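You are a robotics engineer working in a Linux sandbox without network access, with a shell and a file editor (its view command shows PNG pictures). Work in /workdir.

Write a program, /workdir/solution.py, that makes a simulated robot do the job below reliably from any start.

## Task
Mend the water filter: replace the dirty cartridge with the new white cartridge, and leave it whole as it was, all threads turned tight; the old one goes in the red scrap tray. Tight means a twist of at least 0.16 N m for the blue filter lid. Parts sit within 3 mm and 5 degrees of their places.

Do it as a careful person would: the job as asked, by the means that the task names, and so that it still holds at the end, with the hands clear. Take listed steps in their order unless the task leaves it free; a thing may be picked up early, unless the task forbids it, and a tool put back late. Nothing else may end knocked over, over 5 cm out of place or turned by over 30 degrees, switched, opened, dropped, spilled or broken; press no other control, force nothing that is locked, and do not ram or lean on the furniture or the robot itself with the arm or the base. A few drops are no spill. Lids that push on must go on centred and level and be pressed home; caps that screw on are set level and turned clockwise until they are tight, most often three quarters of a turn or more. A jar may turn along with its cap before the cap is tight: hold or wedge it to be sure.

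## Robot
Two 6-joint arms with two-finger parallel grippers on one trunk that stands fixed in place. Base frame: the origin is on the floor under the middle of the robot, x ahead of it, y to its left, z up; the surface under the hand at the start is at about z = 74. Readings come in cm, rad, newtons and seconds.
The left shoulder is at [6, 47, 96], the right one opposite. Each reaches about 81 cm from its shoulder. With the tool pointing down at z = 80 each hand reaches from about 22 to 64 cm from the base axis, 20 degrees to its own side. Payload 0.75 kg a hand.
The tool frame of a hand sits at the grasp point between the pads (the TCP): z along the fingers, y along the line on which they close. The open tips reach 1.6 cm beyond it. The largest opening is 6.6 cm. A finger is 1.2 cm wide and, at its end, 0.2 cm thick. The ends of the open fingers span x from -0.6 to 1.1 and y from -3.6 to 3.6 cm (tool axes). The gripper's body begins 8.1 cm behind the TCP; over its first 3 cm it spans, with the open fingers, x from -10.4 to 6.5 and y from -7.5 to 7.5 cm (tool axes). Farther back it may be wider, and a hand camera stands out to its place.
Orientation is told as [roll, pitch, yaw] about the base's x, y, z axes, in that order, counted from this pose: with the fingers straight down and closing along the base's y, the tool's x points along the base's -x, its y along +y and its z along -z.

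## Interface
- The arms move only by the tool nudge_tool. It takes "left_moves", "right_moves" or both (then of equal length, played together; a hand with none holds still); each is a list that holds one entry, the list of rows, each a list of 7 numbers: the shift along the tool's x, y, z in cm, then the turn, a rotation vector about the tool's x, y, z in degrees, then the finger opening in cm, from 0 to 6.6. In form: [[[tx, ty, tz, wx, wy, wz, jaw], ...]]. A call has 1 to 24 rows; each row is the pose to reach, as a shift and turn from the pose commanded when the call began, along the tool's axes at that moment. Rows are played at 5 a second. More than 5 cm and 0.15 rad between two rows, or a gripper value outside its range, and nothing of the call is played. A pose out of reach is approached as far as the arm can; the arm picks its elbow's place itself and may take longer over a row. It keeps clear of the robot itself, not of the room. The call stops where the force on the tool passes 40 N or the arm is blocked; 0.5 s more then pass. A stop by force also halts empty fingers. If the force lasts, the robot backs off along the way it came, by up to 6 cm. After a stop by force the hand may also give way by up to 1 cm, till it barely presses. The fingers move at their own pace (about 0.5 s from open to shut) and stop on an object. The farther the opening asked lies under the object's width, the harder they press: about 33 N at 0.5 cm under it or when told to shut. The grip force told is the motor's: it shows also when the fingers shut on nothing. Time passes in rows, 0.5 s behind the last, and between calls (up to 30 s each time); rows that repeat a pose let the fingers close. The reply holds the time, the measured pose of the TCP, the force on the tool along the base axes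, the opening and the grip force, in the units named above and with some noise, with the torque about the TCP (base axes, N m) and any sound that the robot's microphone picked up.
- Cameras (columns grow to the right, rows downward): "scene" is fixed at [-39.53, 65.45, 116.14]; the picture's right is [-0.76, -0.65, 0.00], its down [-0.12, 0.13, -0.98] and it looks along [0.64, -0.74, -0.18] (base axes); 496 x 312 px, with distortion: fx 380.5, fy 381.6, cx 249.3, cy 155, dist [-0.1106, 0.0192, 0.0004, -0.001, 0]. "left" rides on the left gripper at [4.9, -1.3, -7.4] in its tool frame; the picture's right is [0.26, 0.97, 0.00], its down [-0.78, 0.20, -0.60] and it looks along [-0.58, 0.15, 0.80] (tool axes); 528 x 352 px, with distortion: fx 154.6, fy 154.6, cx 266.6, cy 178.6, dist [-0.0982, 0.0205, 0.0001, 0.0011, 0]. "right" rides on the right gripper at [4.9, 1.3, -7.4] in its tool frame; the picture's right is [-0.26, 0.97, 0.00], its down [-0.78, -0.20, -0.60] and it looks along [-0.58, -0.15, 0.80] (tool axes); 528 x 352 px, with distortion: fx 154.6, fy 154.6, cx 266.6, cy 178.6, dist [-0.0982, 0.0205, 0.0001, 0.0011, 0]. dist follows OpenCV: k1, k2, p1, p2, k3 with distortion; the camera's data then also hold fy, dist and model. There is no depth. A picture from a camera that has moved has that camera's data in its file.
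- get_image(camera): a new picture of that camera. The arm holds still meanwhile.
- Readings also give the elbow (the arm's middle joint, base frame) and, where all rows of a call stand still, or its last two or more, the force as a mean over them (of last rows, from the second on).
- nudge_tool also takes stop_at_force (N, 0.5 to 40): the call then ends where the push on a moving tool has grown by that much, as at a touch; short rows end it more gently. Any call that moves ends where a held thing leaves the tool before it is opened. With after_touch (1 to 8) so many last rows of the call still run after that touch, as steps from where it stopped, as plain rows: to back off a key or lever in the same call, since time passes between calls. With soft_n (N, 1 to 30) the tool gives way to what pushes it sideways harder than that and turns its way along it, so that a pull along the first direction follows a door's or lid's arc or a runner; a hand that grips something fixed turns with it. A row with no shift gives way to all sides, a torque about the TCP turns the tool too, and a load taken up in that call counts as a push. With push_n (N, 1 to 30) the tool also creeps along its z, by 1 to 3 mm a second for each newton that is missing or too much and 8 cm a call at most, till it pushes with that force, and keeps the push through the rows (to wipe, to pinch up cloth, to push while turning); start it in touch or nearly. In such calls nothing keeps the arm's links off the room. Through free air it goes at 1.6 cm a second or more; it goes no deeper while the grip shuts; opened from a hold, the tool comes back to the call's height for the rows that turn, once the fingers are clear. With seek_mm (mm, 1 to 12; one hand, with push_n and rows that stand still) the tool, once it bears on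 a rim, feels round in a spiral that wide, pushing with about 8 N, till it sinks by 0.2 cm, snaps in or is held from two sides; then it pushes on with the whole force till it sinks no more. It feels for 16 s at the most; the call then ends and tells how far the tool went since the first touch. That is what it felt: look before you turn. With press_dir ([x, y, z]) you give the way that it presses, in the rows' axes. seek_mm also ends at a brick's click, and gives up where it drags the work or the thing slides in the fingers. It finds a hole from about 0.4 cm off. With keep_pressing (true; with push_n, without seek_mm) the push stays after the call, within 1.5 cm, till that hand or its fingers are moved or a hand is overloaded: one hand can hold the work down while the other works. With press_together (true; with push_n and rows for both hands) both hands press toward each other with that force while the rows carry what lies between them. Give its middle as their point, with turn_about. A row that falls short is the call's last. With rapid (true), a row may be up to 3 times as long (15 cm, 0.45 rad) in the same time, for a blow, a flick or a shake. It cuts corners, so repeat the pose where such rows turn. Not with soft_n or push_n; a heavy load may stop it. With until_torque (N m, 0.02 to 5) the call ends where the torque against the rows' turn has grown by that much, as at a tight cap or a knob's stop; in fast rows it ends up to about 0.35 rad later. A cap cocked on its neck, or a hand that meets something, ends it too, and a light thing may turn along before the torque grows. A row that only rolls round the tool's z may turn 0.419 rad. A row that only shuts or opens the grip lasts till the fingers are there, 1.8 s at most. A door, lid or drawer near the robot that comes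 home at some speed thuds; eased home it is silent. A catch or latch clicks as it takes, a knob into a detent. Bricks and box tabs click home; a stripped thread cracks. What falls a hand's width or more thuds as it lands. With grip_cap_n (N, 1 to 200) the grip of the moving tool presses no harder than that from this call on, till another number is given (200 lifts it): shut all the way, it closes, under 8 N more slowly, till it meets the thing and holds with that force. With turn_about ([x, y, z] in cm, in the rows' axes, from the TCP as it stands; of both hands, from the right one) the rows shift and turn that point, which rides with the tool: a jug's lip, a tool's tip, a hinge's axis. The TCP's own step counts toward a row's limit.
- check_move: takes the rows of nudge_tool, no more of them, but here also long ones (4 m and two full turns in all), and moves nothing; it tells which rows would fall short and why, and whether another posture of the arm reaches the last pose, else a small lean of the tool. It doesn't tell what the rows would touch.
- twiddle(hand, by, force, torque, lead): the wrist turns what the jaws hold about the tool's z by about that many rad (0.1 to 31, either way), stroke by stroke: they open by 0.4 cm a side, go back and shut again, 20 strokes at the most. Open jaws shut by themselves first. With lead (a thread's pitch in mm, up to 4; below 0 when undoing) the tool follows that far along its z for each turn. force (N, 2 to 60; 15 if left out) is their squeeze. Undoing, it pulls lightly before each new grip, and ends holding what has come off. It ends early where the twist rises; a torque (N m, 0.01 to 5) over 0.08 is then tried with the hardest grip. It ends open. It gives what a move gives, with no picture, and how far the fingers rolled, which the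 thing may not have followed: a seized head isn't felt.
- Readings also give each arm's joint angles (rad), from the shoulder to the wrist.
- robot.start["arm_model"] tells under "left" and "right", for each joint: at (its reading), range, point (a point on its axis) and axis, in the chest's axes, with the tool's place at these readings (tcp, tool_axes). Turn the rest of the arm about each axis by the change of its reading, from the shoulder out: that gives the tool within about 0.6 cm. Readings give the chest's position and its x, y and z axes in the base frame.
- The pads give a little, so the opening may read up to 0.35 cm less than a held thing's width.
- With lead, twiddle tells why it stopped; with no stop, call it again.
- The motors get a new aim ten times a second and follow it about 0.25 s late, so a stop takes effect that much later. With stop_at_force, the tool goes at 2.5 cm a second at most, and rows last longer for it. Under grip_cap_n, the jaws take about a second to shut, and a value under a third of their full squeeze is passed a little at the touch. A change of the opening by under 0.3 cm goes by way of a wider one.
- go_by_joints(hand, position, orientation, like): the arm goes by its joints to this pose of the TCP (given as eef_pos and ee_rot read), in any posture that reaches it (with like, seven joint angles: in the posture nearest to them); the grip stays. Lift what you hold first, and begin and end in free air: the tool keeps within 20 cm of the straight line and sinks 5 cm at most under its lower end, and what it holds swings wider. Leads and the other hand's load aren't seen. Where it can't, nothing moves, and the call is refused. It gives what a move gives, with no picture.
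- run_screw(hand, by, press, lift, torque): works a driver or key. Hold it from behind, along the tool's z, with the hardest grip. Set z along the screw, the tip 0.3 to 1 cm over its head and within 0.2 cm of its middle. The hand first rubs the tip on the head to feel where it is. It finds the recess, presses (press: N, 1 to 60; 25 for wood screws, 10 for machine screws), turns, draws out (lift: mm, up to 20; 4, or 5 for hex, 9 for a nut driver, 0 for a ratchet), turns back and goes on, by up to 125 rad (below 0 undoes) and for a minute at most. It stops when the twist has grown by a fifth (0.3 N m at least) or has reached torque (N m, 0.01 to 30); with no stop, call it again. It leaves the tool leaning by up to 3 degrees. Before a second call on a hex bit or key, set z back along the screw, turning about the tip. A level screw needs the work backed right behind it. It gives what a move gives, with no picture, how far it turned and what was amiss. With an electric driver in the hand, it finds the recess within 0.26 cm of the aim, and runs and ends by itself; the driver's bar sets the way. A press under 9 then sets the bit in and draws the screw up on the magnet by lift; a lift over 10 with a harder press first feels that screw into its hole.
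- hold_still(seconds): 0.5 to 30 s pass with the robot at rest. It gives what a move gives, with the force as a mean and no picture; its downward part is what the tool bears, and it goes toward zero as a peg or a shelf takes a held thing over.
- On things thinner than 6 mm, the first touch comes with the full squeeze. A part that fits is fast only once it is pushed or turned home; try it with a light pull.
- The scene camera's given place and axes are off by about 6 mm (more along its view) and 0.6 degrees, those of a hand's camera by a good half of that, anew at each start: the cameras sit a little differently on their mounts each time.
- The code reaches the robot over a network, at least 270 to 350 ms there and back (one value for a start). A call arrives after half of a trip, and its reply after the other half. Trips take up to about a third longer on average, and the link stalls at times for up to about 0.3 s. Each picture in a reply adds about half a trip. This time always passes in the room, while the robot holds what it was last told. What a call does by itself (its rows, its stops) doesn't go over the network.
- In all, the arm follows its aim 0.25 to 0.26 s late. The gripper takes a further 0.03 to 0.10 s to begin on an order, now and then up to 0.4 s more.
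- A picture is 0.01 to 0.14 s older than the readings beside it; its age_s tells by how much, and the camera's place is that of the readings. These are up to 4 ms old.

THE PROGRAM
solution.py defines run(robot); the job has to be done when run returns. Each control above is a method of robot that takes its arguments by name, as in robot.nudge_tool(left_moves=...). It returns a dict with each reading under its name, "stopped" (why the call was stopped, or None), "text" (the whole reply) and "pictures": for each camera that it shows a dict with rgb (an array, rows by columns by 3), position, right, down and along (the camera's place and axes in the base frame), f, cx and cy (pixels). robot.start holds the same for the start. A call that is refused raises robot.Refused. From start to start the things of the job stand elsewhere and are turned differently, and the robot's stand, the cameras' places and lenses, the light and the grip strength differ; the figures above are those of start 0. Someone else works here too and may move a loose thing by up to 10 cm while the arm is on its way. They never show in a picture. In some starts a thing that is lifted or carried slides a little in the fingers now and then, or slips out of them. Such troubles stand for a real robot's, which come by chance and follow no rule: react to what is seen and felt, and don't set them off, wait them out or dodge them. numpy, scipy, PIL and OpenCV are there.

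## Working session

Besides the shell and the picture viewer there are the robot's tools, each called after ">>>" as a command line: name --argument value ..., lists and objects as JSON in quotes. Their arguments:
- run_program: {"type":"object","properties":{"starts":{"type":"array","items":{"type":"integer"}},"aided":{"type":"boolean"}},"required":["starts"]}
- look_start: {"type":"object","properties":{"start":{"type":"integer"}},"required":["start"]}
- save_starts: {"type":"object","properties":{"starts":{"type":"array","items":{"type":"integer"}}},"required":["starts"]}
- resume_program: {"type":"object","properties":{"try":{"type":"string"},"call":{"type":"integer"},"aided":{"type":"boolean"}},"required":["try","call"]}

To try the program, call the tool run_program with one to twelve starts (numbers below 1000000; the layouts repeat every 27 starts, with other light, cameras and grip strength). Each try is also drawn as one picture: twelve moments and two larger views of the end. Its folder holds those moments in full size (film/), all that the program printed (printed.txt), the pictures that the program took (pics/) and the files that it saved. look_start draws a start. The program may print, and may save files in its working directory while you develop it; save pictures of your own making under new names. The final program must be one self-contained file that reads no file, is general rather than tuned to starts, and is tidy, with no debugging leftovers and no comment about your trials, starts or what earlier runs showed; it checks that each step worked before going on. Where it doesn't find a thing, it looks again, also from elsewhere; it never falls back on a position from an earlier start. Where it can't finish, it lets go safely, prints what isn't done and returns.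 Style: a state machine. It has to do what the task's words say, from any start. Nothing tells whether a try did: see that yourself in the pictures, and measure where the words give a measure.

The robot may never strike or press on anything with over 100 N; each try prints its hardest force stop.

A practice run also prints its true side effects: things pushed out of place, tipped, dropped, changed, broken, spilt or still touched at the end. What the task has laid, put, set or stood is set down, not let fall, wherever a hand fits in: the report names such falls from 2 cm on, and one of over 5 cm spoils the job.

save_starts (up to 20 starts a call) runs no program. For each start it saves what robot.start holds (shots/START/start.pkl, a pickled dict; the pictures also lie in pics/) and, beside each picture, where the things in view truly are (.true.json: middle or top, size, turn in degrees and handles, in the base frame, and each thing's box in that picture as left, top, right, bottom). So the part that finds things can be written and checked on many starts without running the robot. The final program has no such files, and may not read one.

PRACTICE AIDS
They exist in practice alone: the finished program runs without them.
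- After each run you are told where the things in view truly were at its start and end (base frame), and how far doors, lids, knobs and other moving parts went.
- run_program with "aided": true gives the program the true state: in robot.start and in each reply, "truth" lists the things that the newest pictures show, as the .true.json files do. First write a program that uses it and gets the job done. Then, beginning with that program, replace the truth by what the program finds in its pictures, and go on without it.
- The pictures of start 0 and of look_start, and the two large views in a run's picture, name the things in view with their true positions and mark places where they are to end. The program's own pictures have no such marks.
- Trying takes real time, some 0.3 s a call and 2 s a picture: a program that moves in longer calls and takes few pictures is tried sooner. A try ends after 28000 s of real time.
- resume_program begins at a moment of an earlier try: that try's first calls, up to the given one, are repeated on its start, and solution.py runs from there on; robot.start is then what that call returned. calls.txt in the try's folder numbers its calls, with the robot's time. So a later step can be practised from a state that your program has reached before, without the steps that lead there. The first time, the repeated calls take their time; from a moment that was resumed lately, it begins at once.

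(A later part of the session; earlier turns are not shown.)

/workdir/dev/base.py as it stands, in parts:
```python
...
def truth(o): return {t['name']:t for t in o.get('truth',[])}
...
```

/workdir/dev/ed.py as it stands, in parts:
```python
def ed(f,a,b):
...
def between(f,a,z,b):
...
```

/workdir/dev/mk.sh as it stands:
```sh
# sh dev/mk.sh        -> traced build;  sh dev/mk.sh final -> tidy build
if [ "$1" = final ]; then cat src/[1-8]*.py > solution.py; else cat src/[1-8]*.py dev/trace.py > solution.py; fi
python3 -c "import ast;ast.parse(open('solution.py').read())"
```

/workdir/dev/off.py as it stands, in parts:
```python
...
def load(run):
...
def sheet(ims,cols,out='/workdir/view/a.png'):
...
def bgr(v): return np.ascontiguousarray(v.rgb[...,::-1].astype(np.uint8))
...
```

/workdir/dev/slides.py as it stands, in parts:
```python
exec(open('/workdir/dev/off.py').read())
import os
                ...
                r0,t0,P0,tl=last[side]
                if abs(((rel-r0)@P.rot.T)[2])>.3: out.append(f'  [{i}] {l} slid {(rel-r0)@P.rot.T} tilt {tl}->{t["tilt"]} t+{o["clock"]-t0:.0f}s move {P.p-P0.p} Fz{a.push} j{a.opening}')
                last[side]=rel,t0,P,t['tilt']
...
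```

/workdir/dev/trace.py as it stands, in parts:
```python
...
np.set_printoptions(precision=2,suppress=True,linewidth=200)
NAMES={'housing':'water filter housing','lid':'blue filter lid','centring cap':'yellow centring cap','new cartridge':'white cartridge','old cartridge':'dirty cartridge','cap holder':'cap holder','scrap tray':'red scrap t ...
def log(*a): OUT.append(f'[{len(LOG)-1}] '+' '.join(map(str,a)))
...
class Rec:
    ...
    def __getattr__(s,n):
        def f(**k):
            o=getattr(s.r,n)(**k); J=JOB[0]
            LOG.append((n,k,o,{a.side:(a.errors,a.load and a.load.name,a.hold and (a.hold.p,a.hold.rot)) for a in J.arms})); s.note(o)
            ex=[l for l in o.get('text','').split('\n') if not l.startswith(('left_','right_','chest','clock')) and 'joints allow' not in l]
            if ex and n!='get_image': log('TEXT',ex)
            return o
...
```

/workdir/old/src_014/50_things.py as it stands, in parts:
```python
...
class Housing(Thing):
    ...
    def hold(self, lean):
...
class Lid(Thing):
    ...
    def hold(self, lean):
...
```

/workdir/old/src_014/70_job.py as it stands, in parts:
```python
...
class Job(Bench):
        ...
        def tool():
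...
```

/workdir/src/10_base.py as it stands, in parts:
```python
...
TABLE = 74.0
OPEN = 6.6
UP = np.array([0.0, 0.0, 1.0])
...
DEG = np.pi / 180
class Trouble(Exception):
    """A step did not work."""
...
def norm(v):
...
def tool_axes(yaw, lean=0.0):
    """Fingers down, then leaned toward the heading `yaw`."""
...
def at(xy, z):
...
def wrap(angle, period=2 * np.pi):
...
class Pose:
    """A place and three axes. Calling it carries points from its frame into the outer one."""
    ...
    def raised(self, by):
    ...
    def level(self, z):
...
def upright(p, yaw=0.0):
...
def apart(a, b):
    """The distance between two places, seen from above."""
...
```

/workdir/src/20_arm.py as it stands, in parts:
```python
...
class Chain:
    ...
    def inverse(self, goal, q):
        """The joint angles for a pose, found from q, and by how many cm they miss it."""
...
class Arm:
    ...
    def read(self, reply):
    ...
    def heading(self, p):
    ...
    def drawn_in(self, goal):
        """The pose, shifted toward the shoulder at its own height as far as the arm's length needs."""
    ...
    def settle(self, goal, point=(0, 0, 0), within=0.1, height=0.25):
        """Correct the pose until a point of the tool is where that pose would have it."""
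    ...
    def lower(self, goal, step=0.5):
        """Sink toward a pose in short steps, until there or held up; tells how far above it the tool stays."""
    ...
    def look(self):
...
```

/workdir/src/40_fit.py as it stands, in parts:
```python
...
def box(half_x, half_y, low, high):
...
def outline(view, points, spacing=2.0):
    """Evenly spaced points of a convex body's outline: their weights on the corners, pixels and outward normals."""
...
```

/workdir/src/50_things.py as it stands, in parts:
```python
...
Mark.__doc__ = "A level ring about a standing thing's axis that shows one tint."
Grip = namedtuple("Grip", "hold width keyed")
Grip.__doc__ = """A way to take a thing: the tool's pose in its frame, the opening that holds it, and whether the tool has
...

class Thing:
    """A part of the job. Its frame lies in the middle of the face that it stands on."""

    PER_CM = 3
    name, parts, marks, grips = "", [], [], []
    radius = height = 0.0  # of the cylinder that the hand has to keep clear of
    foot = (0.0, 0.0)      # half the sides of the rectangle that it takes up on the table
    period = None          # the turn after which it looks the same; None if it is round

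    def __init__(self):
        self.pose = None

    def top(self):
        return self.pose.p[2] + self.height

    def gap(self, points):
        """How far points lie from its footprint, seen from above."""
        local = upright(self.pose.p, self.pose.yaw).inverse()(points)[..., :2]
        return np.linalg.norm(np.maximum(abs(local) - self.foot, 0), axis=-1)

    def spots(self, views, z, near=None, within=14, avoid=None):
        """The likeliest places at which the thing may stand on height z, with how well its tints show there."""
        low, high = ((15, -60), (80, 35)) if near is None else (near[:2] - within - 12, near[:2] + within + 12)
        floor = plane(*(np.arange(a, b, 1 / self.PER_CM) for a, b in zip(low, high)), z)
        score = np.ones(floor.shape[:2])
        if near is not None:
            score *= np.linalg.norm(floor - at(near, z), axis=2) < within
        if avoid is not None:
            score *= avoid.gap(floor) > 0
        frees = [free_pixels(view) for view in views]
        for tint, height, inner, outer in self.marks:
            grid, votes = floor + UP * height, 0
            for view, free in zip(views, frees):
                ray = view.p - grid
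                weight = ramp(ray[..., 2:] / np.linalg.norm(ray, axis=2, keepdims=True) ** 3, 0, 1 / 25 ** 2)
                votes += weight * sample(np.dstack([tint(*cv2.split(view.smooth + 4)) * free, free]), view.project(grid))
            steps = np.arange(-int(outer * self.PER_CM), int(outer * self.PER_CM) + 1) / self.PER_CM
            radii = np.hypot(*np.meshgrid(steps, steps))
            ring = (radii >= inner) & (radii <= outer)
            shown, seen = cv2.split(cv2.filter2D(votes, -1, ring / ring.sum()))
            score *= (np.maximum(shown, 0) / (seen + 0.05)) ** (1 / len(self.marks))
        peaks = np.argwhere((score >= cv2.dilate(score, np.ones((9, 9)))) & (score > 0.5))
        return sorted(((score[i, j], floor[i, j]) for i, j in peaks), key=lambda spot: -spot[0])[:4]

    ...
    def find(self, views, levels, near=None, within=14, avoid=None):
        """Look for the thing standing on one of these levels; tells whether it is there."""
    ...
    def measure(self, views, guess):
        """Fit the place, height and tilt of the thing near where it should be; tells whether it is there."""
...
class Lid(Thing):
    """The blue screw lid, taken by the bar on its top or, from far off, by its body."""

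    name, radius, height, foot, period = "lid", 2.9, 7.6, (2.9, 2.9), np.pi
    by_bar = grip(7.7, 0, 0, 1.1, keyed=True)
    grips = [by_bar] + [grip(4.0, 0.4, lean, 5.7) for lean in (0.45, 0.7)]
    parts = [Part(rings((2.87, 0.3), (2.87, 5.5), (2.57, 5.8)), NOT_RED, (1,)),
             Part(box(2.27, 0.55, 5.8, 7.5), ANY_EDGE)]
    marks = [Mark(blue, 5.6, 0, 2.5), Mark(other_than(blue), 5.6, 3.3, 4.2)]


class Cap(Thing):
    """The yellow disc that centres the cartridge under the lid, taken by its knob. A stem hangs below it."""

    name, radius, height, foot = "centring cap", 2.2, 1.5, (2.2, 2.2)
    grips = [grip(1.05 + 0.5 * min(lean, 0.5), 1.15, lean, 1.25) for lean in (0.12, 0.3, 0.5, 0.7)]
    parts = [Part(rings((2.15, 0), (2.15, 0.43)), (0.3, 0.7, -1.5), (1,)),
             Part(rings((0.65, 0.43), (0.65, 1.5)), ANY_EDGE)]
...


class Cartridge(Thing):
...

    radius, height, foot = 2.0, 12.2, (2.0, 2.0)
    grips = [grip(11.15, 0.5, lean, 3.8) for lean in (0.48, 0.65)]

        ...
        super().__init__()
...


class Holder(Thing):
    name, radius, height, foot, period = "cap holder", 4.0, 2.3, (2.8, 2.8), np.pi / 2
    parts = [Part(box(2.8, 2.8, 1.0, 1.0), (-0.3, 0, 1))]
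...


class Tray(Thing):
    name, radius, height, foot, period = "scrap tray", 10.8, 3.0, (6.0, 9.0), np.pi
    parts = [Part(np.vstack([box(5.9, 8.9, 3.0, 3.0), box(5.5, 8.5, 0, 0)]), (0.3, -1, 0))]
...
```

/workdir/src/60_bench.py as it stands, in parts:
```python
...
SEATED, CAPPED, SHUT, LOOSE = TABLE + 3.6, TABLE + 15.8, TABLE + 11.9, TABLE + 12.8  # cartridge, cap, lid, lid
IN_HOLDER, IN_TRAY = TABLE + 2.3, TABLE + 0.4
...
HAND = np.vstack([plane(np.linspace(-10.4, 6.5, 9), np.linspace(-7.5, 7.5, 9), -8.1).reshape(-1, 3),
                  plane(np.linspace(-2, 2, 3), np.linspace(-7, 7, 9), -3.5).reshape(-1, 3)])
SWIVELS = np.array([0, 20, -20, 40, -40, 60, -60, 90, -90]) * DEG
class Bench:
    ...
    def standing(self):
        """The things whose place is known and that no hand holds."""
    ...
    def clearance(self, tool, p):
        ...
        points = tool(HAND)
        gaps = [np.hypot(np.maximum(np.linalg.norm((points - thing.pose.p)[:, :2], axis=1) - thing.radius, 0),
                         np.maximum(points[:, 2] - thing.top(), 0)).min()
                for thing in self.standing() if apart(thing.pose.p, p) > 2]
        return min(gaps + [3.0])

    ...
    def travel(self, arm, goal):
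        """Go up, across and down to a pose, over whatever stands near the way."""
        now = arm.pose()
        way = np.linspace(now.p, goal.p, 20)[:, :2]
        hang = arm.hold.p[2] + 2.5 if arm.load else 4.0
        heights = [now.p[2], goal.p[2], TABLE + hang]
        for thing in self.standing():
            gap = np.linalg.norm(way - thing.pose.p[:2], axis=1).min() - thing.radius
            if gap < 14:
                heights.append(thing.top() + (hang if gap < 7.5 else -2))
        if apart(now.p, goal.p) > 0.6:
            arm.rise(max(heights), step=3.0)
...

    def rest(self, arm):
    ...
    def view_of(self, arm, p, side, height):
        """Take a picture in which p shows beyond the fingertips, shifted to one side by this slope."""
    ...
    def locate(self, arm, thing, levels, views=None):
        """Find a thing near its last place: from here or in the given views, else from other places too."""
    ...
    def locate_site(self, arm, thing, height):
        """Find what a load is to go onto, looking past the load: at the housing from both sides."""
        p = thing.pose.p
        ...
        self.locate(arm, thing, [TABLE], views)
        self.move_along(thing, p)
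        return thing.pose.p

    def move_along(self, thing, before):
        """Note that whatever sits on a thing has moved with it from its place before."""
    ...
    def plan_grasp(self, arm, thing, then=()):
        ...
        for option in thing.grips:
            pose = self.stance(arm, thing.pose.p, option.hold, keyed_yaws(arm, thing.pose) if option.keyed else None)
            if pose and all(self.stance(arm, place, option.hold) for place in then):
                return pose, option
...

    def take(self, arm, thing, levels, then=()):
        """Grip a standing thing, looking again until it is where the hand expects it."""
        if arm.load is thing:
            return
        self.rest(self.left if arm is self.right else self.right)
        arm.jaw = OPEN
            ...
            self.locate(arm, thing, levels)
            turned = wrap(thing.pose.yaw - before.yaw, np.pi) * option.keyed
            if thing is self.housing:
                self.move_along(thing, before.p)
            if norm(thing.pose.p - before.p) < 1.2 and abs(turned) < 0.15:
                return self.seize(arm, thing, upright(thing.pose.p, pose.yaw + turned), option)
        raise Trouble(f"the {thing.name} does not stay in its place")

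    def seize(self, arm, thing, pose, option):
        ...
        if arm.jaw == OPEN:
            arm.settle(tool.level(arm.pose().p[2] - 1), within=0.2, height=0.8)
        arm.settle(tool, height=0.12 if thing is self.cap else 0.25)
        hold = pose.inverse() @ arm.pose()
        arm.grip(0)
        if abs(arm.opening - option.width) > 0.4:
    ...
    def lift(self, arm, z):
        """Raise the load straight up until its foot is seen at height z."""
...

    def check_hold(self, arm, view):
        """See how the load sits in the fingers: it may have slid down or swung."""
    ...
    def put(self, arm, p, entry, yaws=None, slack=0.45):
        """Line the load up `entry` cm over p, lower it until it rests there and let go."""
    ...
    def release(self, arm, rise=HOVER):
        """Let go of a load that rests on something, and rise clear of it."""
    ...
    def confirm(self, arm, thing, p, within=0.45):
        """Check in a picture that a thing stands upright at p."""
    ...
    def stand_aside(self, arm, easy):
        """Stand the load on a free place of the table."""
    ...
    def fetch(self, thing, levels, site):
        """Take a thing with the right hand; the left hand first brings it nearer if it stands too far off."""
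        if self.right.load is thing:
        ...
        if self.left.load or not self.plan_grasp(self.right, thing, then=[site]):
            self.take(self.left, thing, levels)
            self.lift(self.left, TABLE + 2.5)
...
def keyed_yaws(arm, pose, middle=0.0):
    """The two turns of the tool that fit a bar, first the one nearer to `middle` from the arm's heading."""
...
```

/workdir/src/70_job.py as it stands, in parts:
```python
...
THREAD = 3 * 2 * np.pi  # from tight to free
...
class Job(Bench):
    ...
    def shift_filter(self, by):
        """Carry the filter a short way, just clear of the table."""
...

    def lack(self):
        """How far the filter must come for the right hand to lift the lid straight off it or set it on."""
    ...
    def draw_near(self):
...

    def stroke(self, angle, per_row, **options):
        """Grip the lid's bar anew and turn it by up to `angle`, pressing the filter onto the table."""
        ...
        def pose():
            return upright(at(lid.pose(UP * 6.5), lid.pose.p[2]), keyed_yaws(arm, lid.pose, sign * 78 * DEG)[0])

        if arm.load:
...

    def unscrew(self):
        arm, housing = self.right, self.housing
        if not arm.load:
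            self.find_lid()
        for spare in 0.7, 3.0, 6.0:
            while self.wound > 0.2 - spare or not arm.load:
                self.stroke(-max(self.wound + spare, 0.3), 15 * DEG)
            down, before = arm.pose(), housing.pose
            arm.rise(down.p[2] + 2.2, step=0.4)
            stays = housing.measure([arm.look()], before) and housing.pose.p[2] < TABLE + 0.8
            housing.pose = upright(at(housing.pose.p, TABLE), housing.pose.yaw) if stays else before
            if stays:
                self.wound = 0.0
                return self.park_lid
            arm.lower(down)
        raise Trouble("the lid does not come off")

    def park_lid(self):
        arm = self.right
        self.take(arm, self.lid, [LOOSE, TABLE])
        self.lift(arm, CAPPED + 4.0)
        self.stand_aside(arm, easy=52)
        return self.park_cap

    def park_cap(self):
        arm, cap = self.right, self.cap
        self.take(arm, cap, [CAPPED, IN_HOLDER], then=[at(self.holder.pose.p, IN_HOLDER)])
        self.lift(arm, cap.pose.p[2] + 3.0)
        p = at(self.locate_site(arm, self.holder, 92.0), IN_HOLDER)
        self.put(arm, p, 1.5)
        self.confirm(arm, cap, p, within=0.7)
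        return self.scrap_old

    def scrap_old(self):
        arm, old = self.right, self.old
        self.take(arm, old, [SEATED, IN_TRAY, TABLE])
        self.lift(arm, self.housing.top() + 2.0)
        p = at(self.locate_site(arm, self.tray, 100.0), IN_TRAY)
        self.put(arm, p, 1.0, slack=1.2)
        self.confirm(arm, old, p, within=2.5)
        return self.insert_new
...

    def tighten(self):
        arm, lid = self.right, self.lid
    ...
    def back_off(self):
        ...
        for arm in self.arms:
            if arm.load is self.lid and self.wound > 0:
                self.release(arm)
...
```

```bash
cd /workdir && cp -r src old/src_015 && cat > /tmp/e.py <<'EOF'
exec(open('/workdir/dev/ed.py').read())
between('50_things.py','Grip = namedtuple','class Thing','''Grip = namedtuple("Grip", "hold width")
Grip.__doc__ = "A way to take a thing: the tool's pose in its frame and the opening that holds it."


def grip(height, depth, lean, width):
    """The grip in which a thing's axis crosses the pads at this height, `depth` beyond the TCP."""
    rot = tool_axes(0, lean)
    return Grip(Pose(UP * height - depth * rot[:, 2], rot), width)


''')
ed('50_things.py','''    period = None  ''','''    may_slide = 0.0        # how far it may slide in the fingers before it is gripped anew
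    period = None  ''')
ed('50_things.py','''    def spots(self''','''    def blocks(self, points):
        """How far points lie beside its low base and its tall body, each with the height of its top."""
        beside = np.maximum(np.linalg.norm((points - self.pose.p)[:, :2], axis=1) - self.radius, 0)
        return (self.gap(points), TABLE + min(self.height, 3.2)), (beside, self.top())

    def spots(self''')
ed('50_things.py','The blue screw lid, taken by the bar on its top or, from far off, by its body.','The blue screw lid, turned by the bar on its top and carried by its body.')
ed('50_things.py','''    by_bar = grip(7.7, 0, 0, 1.1, keyed=True)
    grips = [by_bar] + [grip(4.0, 0.4, lean, 5.7) for lean in (0.45, 0.7)]
''','''    by_bar = grip(7.7, 0, 0, 1.1)
    grips, may_slide = [grip(2.4, 0.6, lean, 5.7) for lean in (0.25, 0.45, 0.65)], 1.5
''')
ed('50_things.py','    grips = [grip(1.05 + 0.5 * min(lean, 0.5), 1.15, lean, 1.25) for lean in (0.12, 0.3, 0.5, 0.7)]','    grips, may_slide = [grip(1.05 + 0.5 * min(lean, 0.5), 1.15, lean, 1.25) for lean in (0.12, 0.3, 0.5, 0.7)], 0.35')
ed('50_things.py','    grips = [grip(11.15, 0.5, lean, 3.8) for lean in (0.48, 0.65)]','    grips, may_slide = [grip(11.15, 0.5, lean, 3.8) for lean in (0.48, 0.65)], 0.7')
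ed('50_things.py','"cap holder", 4.0,','"cap holder", 2.8,')
ed('50_things.py','"scrap tray", 10.8,','"scrap tray", 6.0,')
ed('60_bench.py','''np.linspace(-7, 7, 9), -3.5).reshape(-1, 3)])''','''np.linspace(-7, 7, 9), -3.5).reshape(-1, 3),
                  box(1, 3.6, 1.6, 1.6), box(1, 5.3, -1, -1)])''')
between('60_bench.py','        gaps = [np.hypot(np.maximum(np.linalg','        return min(gaps','''        gaps = [np.hypot(beside, np.maximum(points[:, 2] - top, 0)).min()
                for thing in self.standing() if apart(thing.pose.p, p) > 2 for beside, top in thing.blocks(points)]
''')
between('60_bench.py','        way = np.linspace(now.p, goal.p, 20)','        if apart(now.p, goal.p) > 0.6','''        hang = arm.hold.p[2] + 2.5 if arm.load else 4.0
        heights = [now.p[2], goal.p[2], TABLE + hang]
        for thing in self.standing():
            for beside, top in thing.blocks(np.linspace(now.p, goal.p, 20)):
                if beside.min() < 14:
                    heights.append(top + (hang if beside.min() < 7.5 else -2))
''')
between('60_bench.py','        """Find what a load is to go onto','        self.move_along(thing, p)','''        """Find what a load is to go onto, looking past the load."""
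        p = thing.pose.p
        view = self.view_of(arm, p, 0.4 if arm.heading(arm.pose().p) < arm.heading(p) else -0.4, height)
        if arm.load:
            self.check_hold(arm, view)
        self.locate(arm, thing, [TABLE], [view])
''')
ed('60_bench.py','option.hold, keyed_yaws(arm, thing.pose) if option.keyed else None)','option.hold)')
ed('60_bench.py','''        if arm.load is thing:
            return
        self.rest(''','''        self.rest(''')
ed('60_bench.py','''            turned = wrap(thing.pose.yaw - before.yaw, np.pi) * option.keyed
''','')
ed('60_bench.py',' and abs(turned) < 0.15:',':')
ed('60_bench.py','pose.yaw + turned)','pose.yaw)')
ed('60_bench.py','''            arm.settle(tool.level(arm.pose().p[2] - 1), within=0.2, height=0.8)
''','''            arm.settle(tool.level(arm.pose().p[2] - 1), within=0.15, height=0.8)
            if arm.lower(tool.raised(0.6), step=2.0) > 0.6:
                raise Trouble(f"the fingers are held up on their way to the {thing.name}")
''')
ed('60_bench.py','hold = pose.inverse() @ arm.pose()\n        arm.grip(0)','hold = upright(pose.p, thing.pose.yaw).inverse() @ arm.pose()\n        arm.grip(0)')
ed('60_bench.py','''    def check_hold(''','''    def pick_up(self, arm, thing, levels, then=()):
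        """Take a thing and lift it a little. If it slides in the fingers, set it down and take it anew."""
        for last in False, False, True:
            if arm.load is not thing:
                self.take(arm, thing, levels, then)
                limit = arm.hold.p[2] + thing.may_slide
                self.lift(arm, thing.pose.p[2] + 2.5)
                if arm.hold.p[2] > limit and not last:
                    self.put(arm, thing.pose.p, 1.5, [thing.pose.yaw])

    def check_hold(''')
between('60_bench.py','''            self.take(self.left, thing, levels)''',None,'''            self.pick_up(self.left, thing, levels)
            self.stand_aside(self.left, easy=65)
        self.pick_up(self.right, thing, levels, then=[site])


''')
ed('60_bench.py','"""Take a thing with the right hand;','"""Pick a thing up with the right hand;')
ed('70_job.py','''            return upright(at(lid.pose(UP * 6.5), lid.pose.p[2]), keyed_yaws(arm, lid.pose, sign * 78 * DEG)[0])
''','''            wound_back = arm.heading(lid.pose.p) + sign * 78 * DEG
            return upright(at(lid.pose(UP * 6.5), lid.pose.p[2]), wound_back + wrap(lid.pose.yaw - wound_back, np.pi))
''')
between('70_job.py','    def lack(self)','    def stroke','''    def draw_near(self, spare):
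        """Bring the filter to where the right hand can turn its lid, with `spare` cm of height left over."""
        high = upright(at(self.housing.pose.p, LOOSE + 2.0 + spare)) @ self.lid.by_bar.hold
        lack = self.right.drawn_in(high).p - high.p
        if lack.any():
            self.shift_filter(lack + 1.5 * lack / norm(lack))

    def find_lid(self, spare):
        """Find the filter with the lid on it, and have it within reach."""
        arm = self.right
        arm.jaw = OPEN
        self.locate_site(arm, self.housing, 100.0)
        if self.wound > 1:
            self.draw_near(spare)
        self.locate(arm, self.lid, [np.interp(self.wound, (0, THREAD), (LOOSE, SHUT))])

''')
between('70_job.py','    def unscrew(self)','    def tighten','''    def unscrew(self):
        self.find_lid(spare=3.0)
        while self.wound > -0.5:
            self.stroke(-self.wound - 0.7, 15 * DEG)
        self.release(self.right)
        return self.park_lid

    def park_lid(self):
        arm, housing = self.right, self.housing
        self.wound, before = 0.0, housing.pose
        self.pick_up(arm, self.lid, [LOOSE, TABLE])
        if housing.measure([arm.look()], before.raised(2.0)) and housing.pose.p[2] > TABLE + 1:
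            housing.pose, self.wound = before, np.pi
            arm.lower(arm.pose().raised(-4))
            self.release(arm)
            return self.unscrew
        housing.pose = before
        self.lift(arm, CAPPED + 4.0)
        self.stand_aside(arm, easy=56)
        return self.park_cap

    def park_cap(self):
        arm, cap = self.right, self.cap
        self.pick_up(arm, cap, [CAPPED, IN_HOLDER], then=[at(self.holder.pose.p, IN_HOLDER)])
        p = at(self.locate_site(arm, self.holder, 92.0), IN_HOLDER)
        self.put(arm, p, 1.5)
        self.confirm(arm, cap, p, within=0.7)
        return self.scrap_old

    def scrap_old(self):
        arm, old = self.right, self.old
        self.pick_up(arm, old, [SEATED, IN_TRAY, TABLE])
        self.lift(arm, self.housing.top() + 2.0)
        p = at(self.locate_site(arm, self.tray, 100.0), IN_TRAY)
        self.put(arm, p, 1.0, slack=1.2)
        self.confirm(arm, old, p, within=2.5)
        return self.insert_new

    def insert_new(self):
        arm, new = self.right, self.new
        self.fetch(new, [TABLE, SEATED], at(self.housing.pose.p, SEATED))
        p = at(self.locate_site(arm, self.housing, 101.0), SEATED)
        self.put(arm, p, self.housing.top() + 0.7 - SEATED)
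        self.confirm(arm, new, p)
        return self.refit_cap

    def refit_cap(self):
        arm, cap, new = self.right, self.cap, self.new
        self.pick_up(arm, cap, [IN_HOLDER, CAPPED], then=[at(new.pose.p, CAPPED)])
        self.travel(arm, (upright(new.pose.p, arm.heading(new.pose.p) - arm.hold.yaw) @ arm.hold).level(96.0))
        self.locate(arm, new, [SEATED])
        p = at(new.pose.p, CAPPED)
        self.put(arm, p, 1.5)
        self.confirm(arm, cap, p)
        return self.set_lid

    def set_lid(self):
        arm, lid, housing = self.right, self.lid, self.housing
        if not arm.load:
            self.locate_site(arm, housing, 100.0)
            self.draw_near(spare=0.5)
        self.fetch(lid, [TABLE, LOOSE], at(housing.pose.p, LOOSE + 2))
        p = at(self.locate_site(arm, housing, 97.0), LOOSE)
        along_pipes = arm.heading(p) - arm.hold.yaw
        along_pipes += wrap(housing.pose.yaw - along_pipes, np.pi)
        self.put(arm, p, CAPPED + 1.1 - LOOSE, [along_pipes])
        self.confirm(arm, lid, p)
        return self.tighten

''')
ed('70_job.py','''        if not arm.load:
            self.find_lid()
        while self.wound < 1.5''','''        self.find_lid(spare=0.0)
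        while self.wound < 1.5''')
ed('70_job.py','arm.load is self.lid and self.wound > 0','arm.load is self.lid and arm.width < 2')
ed('dev/trace.py',"'chest','clock')","'chest','clock','head','stops so')")
ed('dev/slides.py',"[2])>.3:","[2])>.4:")
EOF
python3 /tmp/e.py && sh dev/mk.sh; grep -h "find scrap" runs/015_start3[78]/dev.txt | cut -c1-150; cat > /tmp/a.py <<'EOF'
exec(open('/workdir/dev/off.py').read())
import re
ims=[]
for s in 37,38:
    run=f'015_start{s}';L,J,V=load(run)
    i=int(re.findall(r'\[(\d+)\] find scrap',open(f'/workdir/runs/{run}/dev.txt').read())[-1]);v=V[i]
    J.tray.find([v],[74.],np.array(v.truth['red scrap tray']['centre']));im=bgr(v)
    for u in outline(v,J.tray.pose(J.tray.parts[0].points),4.)[1]:cv2.circle(im,tuple(np.clip(u,-999,999).astype(int).tolist()),1,(0,255,0),-1)
    ims.append(im[:200])
sheet(ims,2)
EOF
python3 /tmp/a.py
```

```text
[29] find scrap tray [ 43.59 -32.05  74.  ] y90 t0.0 | err [-0.41 -0.05 -0.  ] y-90.0 t0 [0.67, 0.66]
[174] find scrap tray [ 45.2  -32.07  74.  ] y89 t0.0 | err [ 1.2  -0.07  0.  ] y-90.0 t0 [0.82]
[29] find scrap tray [ 39.04 -32.32  74.  ] y90 t0.0 | err [ 0.04 -0.32  0.  ] y-90.0 t0 [0.81]
[138] find scrap tray [ 42.37 -32.49  74.  ] y89 t0.0 | err [ 3.37 -0.49  0.  ] y-90.0 t0 [0.58, 0.6]
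```

View /workdir/view/a.png

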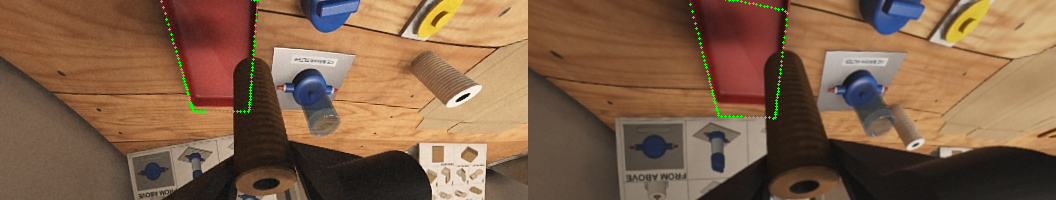

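```bash
cd /workdir && ls && wc -l src/* && cat dev/mk.sh
```

```text
dev
old
pics
runs
shots
solution.py
src
start0
view
   97 src/10_base.py
  185 src/20_arm.py
  204 src/30_view.py
  124 src/40_fit.py
  195 src/50_things.py
  240 src/60_bench.py
  228 src/70_job.py
 1273 total
# sh dev/mk.sh        -> traced build;  sh dev/mk.sh final -> tidy build
if [ "$1" = final ]; then cat src/[1-8]*.py > solution.py; else cat src/[1-8]*.py dev/trace.py > solution.py; fi
python3 -c "import ast;ast.parse(open('solution.py').read())"
```

```bash
cd /workdir && cat src/10_base.py src/20_arm.py
```

```text
"""Replace the cartridge of the water filter.

The hand cameras first calibrate both arms on the grain of the table. A state machine then unscrews the lid, parks it
and the centring cap under it, swaps the cartridges and puts the filter together again.
"""
from collections import Counter, namedtuple

import cv2
import numpy as np
from scipy.optimize import least_squares
from scipy.spatial.transform import Rotation

TABLE = 74.0
OPEN = 6.6
UP = np.array([0.0, 0.0, 1.0])
FINGERS_DOWN = np.diag([-1.0, 1.0, -1.0])
DEG = np.pi / 180


class Trouble(Exception):
    """A step did not work."""


# ---------------------------------------------------------------- geometry

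def norm(v):
    return float(np.linalg.norm(v))


def turn(vector):
    return cv2.Rodrigues(np.asarray(vector, float))[0]


def turn_vector(matrix):
    return Rotation.from_matrix(matrix).as_rotvec()


def tool_axes(yaw, lean=0.0):
    """Fingers down, then leaned toward the heading `yaw`."""
    return turn(UP * yaw) @ turn([0, -lean, 0]) @ FINGERS_DOWN


def at(xy, z):
    return np.array([xy[0], xy[1], z], float)


def wrap(angle, period=2 * np.pi):
    return (angle + period / 2) % period - period / 2


class Pose:
    """A place and three axes. Calling it carries points from its frame into the outer one."""

    def __init__(self, p, rot=np.eye(3)):
        self.p, self.rot = np.array(p, float), rot

    def __call__(self, points):
        return self.p + np.asarray(points) @ self.rot.T

    def __matmul__(self, other):
        return Pose(self(other.p), self.rot @ other.rot)

    def inverse(self):
        return Pose(-self.p @ self.rot, self.rot.T)

    def raised(self, by):
        return Pose(self.p + UP * by, self.rot)

    def level(self, z):
        return Pose(at(self.p, z), self.rot)

    @property
    def yaw(self):
        return np.arctan2(-self.rot[0, 1], self.rot[1, 1])

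    @property
    def tilt(self):
        return np.arccos(np.clip(self.rot[2, 2], -1, 1))


def upright(p, yaw=0.0):
    return Pose(p, turn(UP * yaw))


def apart(a, b):
    """The distance between two places, seen from above."""
    return norm(a[:2] - b[:2])


def blur(image, sigma):
    return cv2.GaussianBlur(image, (0, 0), sigma)


def sample(image, uv):
    return cv2.remap(image, np.clip(uv, -1e4, 1e4).astype(np.float32), None, cv2.INTER_LINEAR)


# ---------------------------------------------------------------- arms

class Chain:
    """The nominal kinematics of an arm."""

    def __init__(self, start, side):
        model = start["arm_model"][side]
        origin, axes = np.array(start["chest position"]), np.array(start["chest axes"])
        self.used = [i for i, axis in enumerate(model["axis"]) if norm(axis) > 0.5]
        self.zero = np.array(model["at"])[self.used]
        self.limits = np.array(model["range"])[self.used]
        self.points = np.array(model["point"])[self.used] @ axes + origin
        self.axes = np.array(model["axis"])[self.used] @ axes
        self.axes /= np.linalg.norm(self.axes, axis=1, keepdims=True)
        self.tcp = np.array(model["tcp"]) @ axes + origin
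        self.tool = Rotation.from_matrix((np.array(model["tool_axes"]) @ axes).T).as_matrix()

    def forward(self, q):
        """The tool's pose and the Jacobian."""
        rot, shift, axes, points = np.eye(3), np.zeros(3), [], []
        for axis, point, angle in zip(self.axes, self.points, q - self.zero):
            axes.append(rot @ axis)
            points.append(rot @ point + shift)
            rot = rot @ turn(axis * angle)
            shift = points[-1] - rot @ point
        p = rot @ self.tcp + shift
        return Pose(p, rot @ self.tool), np.vstack([np.cross(axes, p - np.array(points)).T, np.array(axes).T])

    def inverse(self, goal, q):
        """The joint angles for a pose, found from q, and by how many cm they miss it."""
        q = np.array(q, float)
        for _ in range(50):
            now, jac = self.forward(q)
            error = np.r_[goal.p - now.p, 20 * turn_vector(goal.rot @ now.rot.T)]
            if norm(error) < 1e-3:
                break
            jac[3:] *= 20
            step = np.linalg.solve(jac.T @ jac + 0.2 * np.eye(6), jac.T @ error)
            q += step / max(1, abs(step).max() / 0.3)
            q = np.r_[np.clip(q, *self.limits.T)[:5], wrap(q[5])]
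        return q, norm(error) + 20 * norm(q - np.clip(q, *self.limits.T))


class Arm:
    """An arm with soft, sticky joints, moved by the true pose of its tool."""

    STICKING = np.array([0.10, 0.85, 0.35, 0.12, 0.22, 0.25]) * DEG
    SAG = np.array([0.0, -0.5, -0.3, 0.0, 0.0, 0.0]) * DEG
    STRETCH, WRIST = 59.3, [0, 0, -20.0]

    def __init__(self, robot, side):
        self.robot, self.side = robot, side
        self.chain = Chain(robot.start, side)
        self.shoulder = self.chain.points[1]
        self.errors = np.zeros(12)  # joint offsets, then shift and turn of the camera on its mount
        self.lag = np.zeros(6)      # by how much each joint's aim leads it
        self.jaw = OPEN
        self.load = None            # the thing in the hand
        self.hold = None            # the tool's pose in that thing's frame
        self.width = 0.0            # the opening at which it was gripped
        self.read(robot.start)
        self.mount = self.pose().inverse() @ View(robot.start["pictures"][side])

    def read(self, reply):
        self.stopped = reply.get("stopped")
        rot = Rotation.from_euler("xyz", reply[self.side + "_ee_rot"]).as_matrix() @ FINGERS_DOWN
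        q = np.array(reply[self.side + "_joint angles"])[self.chain.used]
        self.q = self.chain.inverse(Pose(reply[self.side + "_eef_pos"], rot), q)[0]
        self.opening = reply[self.side + "_opening"]
        self.push = reply[self.side + "_ft_force"][2]
        self.twist = reply[self.side + "_ft_torque"][2]

    def pose(self, q=None):
        return self.chain.forward((self.q if q is None else q) + self.errors[:6])[0]

    def camera(self, q, errors):
        mount = Pose(self.mount.p + errors[6:9], turn(errors[9:]) @ self.mount.rot)
        return self.chain.forward(q + errors[:6])[0] @ mount

    def joints(self, goal, near=None):
        q, miss = self.chain.inverse(goal, (self.q if near is None else near) + self.errors[:6])
        return q - self.errors[:6], miss

    def heading(self, p):
        return np.arctan2(p[1] - self.shoulder[1], p[0] - self.shoulder[0])

    def drawn_in(self, goal):
        """The pose, shifted toward the shoulder at its own height as far as the arm's length needs."""
        out = goal(self.WRIST) - self.shoulder
        excess = norm(out[:2]) - np.sqrt(self.STRETCH ** 2 - out[2] ** 2)
        return Pose(goal.p - at(out, 0) * max(excess, 0) / norm(out[:2]), goal.rot)

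    def reaches(self, goal):
        q, miss = self.joints(goal)
        return miss < 0.02 and q[4] > 0.25 and norm(goal(self.WRIST) - self.shoulder) < self.STRETCH

    def aim(self):
        return self.q + self.lag + self.SAG

    def send(self, rows, **options):
        rows = [np.r_[row, self.jaw].round(4).tolist() for row in rows]
        self.read(self.robot.nudge_tool(**{self.side + "_moves": [rows]}, **options))

    def play(self, aims):
        """Send joint aims as rows."""
        origin = self.chain.forward(self.aim())[0].inverse()
        steps = [origin @ self.chain.forward(aim)[0] for aim in aims]
        self.send([np.r_[step.p, turn_vector(step.rot) / DEG] for step in steps])
        self.lag = np.clip(aims[-1] - self.SAG - self.q, -self.STICKING, self.STICKING)
        if self.load and self.opening < 0.6 * self.width:
            self.load, lost = None, self.load
            raise Trouble(f"the {lost.name} slipped out of the hand")
        if self.stopped:
            raise Trouble(f"the {self.side} arm was stopped: {self.stopped}")

    def move(self, goal, step=3.0, swing=0.11):
        """Go straight to a pose, leading each joint by what its friction holds back."""
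        start, end = self.pose(), self.joints(self.drawn_in(goal))[0]
        way = [self.pose(q).rot for q in np.linspace(self.q, end, 9)]
        spin = 8 * max(norm(turn_vector(a @ b.T)) for a, b in zip(way, way[1:]))
        count = int(np.ceil(max(norm(goal.p - start.p) / step, spin / swing, 1)))
        q, lag, aims = self.q, self.lag, []
        for part in np.arange(1, count + 1) / count:
            guide = self.q + (end - self.q) * part
            between = Pose(start.p + (goal.p - start.p) * part, self.pose(guide).rot)
            new, miss = self.joints(self.drawn_in(between), guide)
            if miss > 0.6:
                raise Trouble(f"the {self.side} arm cannot reach {goal.p.round(1)}")
            share = np.clip((abs(new - q) - 0.05 * DEG / count) / (0.1 * DEG), 0, 1)
            lag = lag + share * (np.sign(new - q) * self.STICKING - lag)
            q = new
            aims.append(q + lag + self.SAG)
        for first in range(0, count, 24):
            self.play(aims[first:first + 24])

    def settle(self, goal, point=(0, 0, 0), within=0.1, height=0.25):
        """Correct the pose until a point of the tool is where that pose would have it."""
        for attempt in range(12):
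            now = self.pose()
            error, slack = goal(point) - now(point), 1 + attempt / 8
            if max(norm(error[:2]) / within, abs(error[2]) / height,
                   norm(turn_vector(goal.rot @ now.rot.T)) / DEG) < slack:
                return
            self.move(goal, step=0.8)
        raise Trouble(f"the {self.side} hand does not come to rest at {goal.p.round(1)}")

    def rise(self, z, step=1.0):
        """Go straight up to height z."""
        goal = self.pose().level(z)
        for _ in range(3):
            if self.pose().p[2] < z - 0.5:
                self.move(goal, step)

    def lower(self, goal, step=0.5):
        """Sink toward a pose in short steps, until there or held up; tells how far above it the tool stays."""
        gap, stalls = self.pose().p[2] - goal.p[2], 0
        while gap > 0.1 and stalls < 3:
            way = min(step, gap + 0.1)
            self.move(goal.raised(gap - way), step=0.4)
            before, gap = gap, self.pose().p[2] - goal.p[2]
            stalls = stalls + 1 if before - gap < 0.3 * way else 0
            if self.push > (7 if stalls else 11):
                break
        return gap

    def roll(self, angle, per_row, **options):
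        """Turn the wrist, clockwise from above where the angle is positive."""
        count = min(int(np.ceil(abs(angle) / per_row)), 23)
        self.send([[0, 0, 0, 0, 0, part * angle / DEG] for part in np.linspace(0, 1, count + 1)], **options)
        self.lag[5] = 0

    def grip(self, jaw):
        self.jaw = jaw
        self.send(np.zeros((3, 6)))

    def let_go(self):
        """Open a little and stop bearing down, so that the fingertips drag nothing along."""
        self.load, self.jaw = None, min(1.6 * self.width, OPEN)
        self.send([np.r_[0.8 * UP @ self.pose().rot, 0, 0, 0]] * 4)
        self.lag = np.zeros(6)

    def look(self):
        return View(self.robot.get_image(camera=self.side)["pictures"][self.side], self)
```

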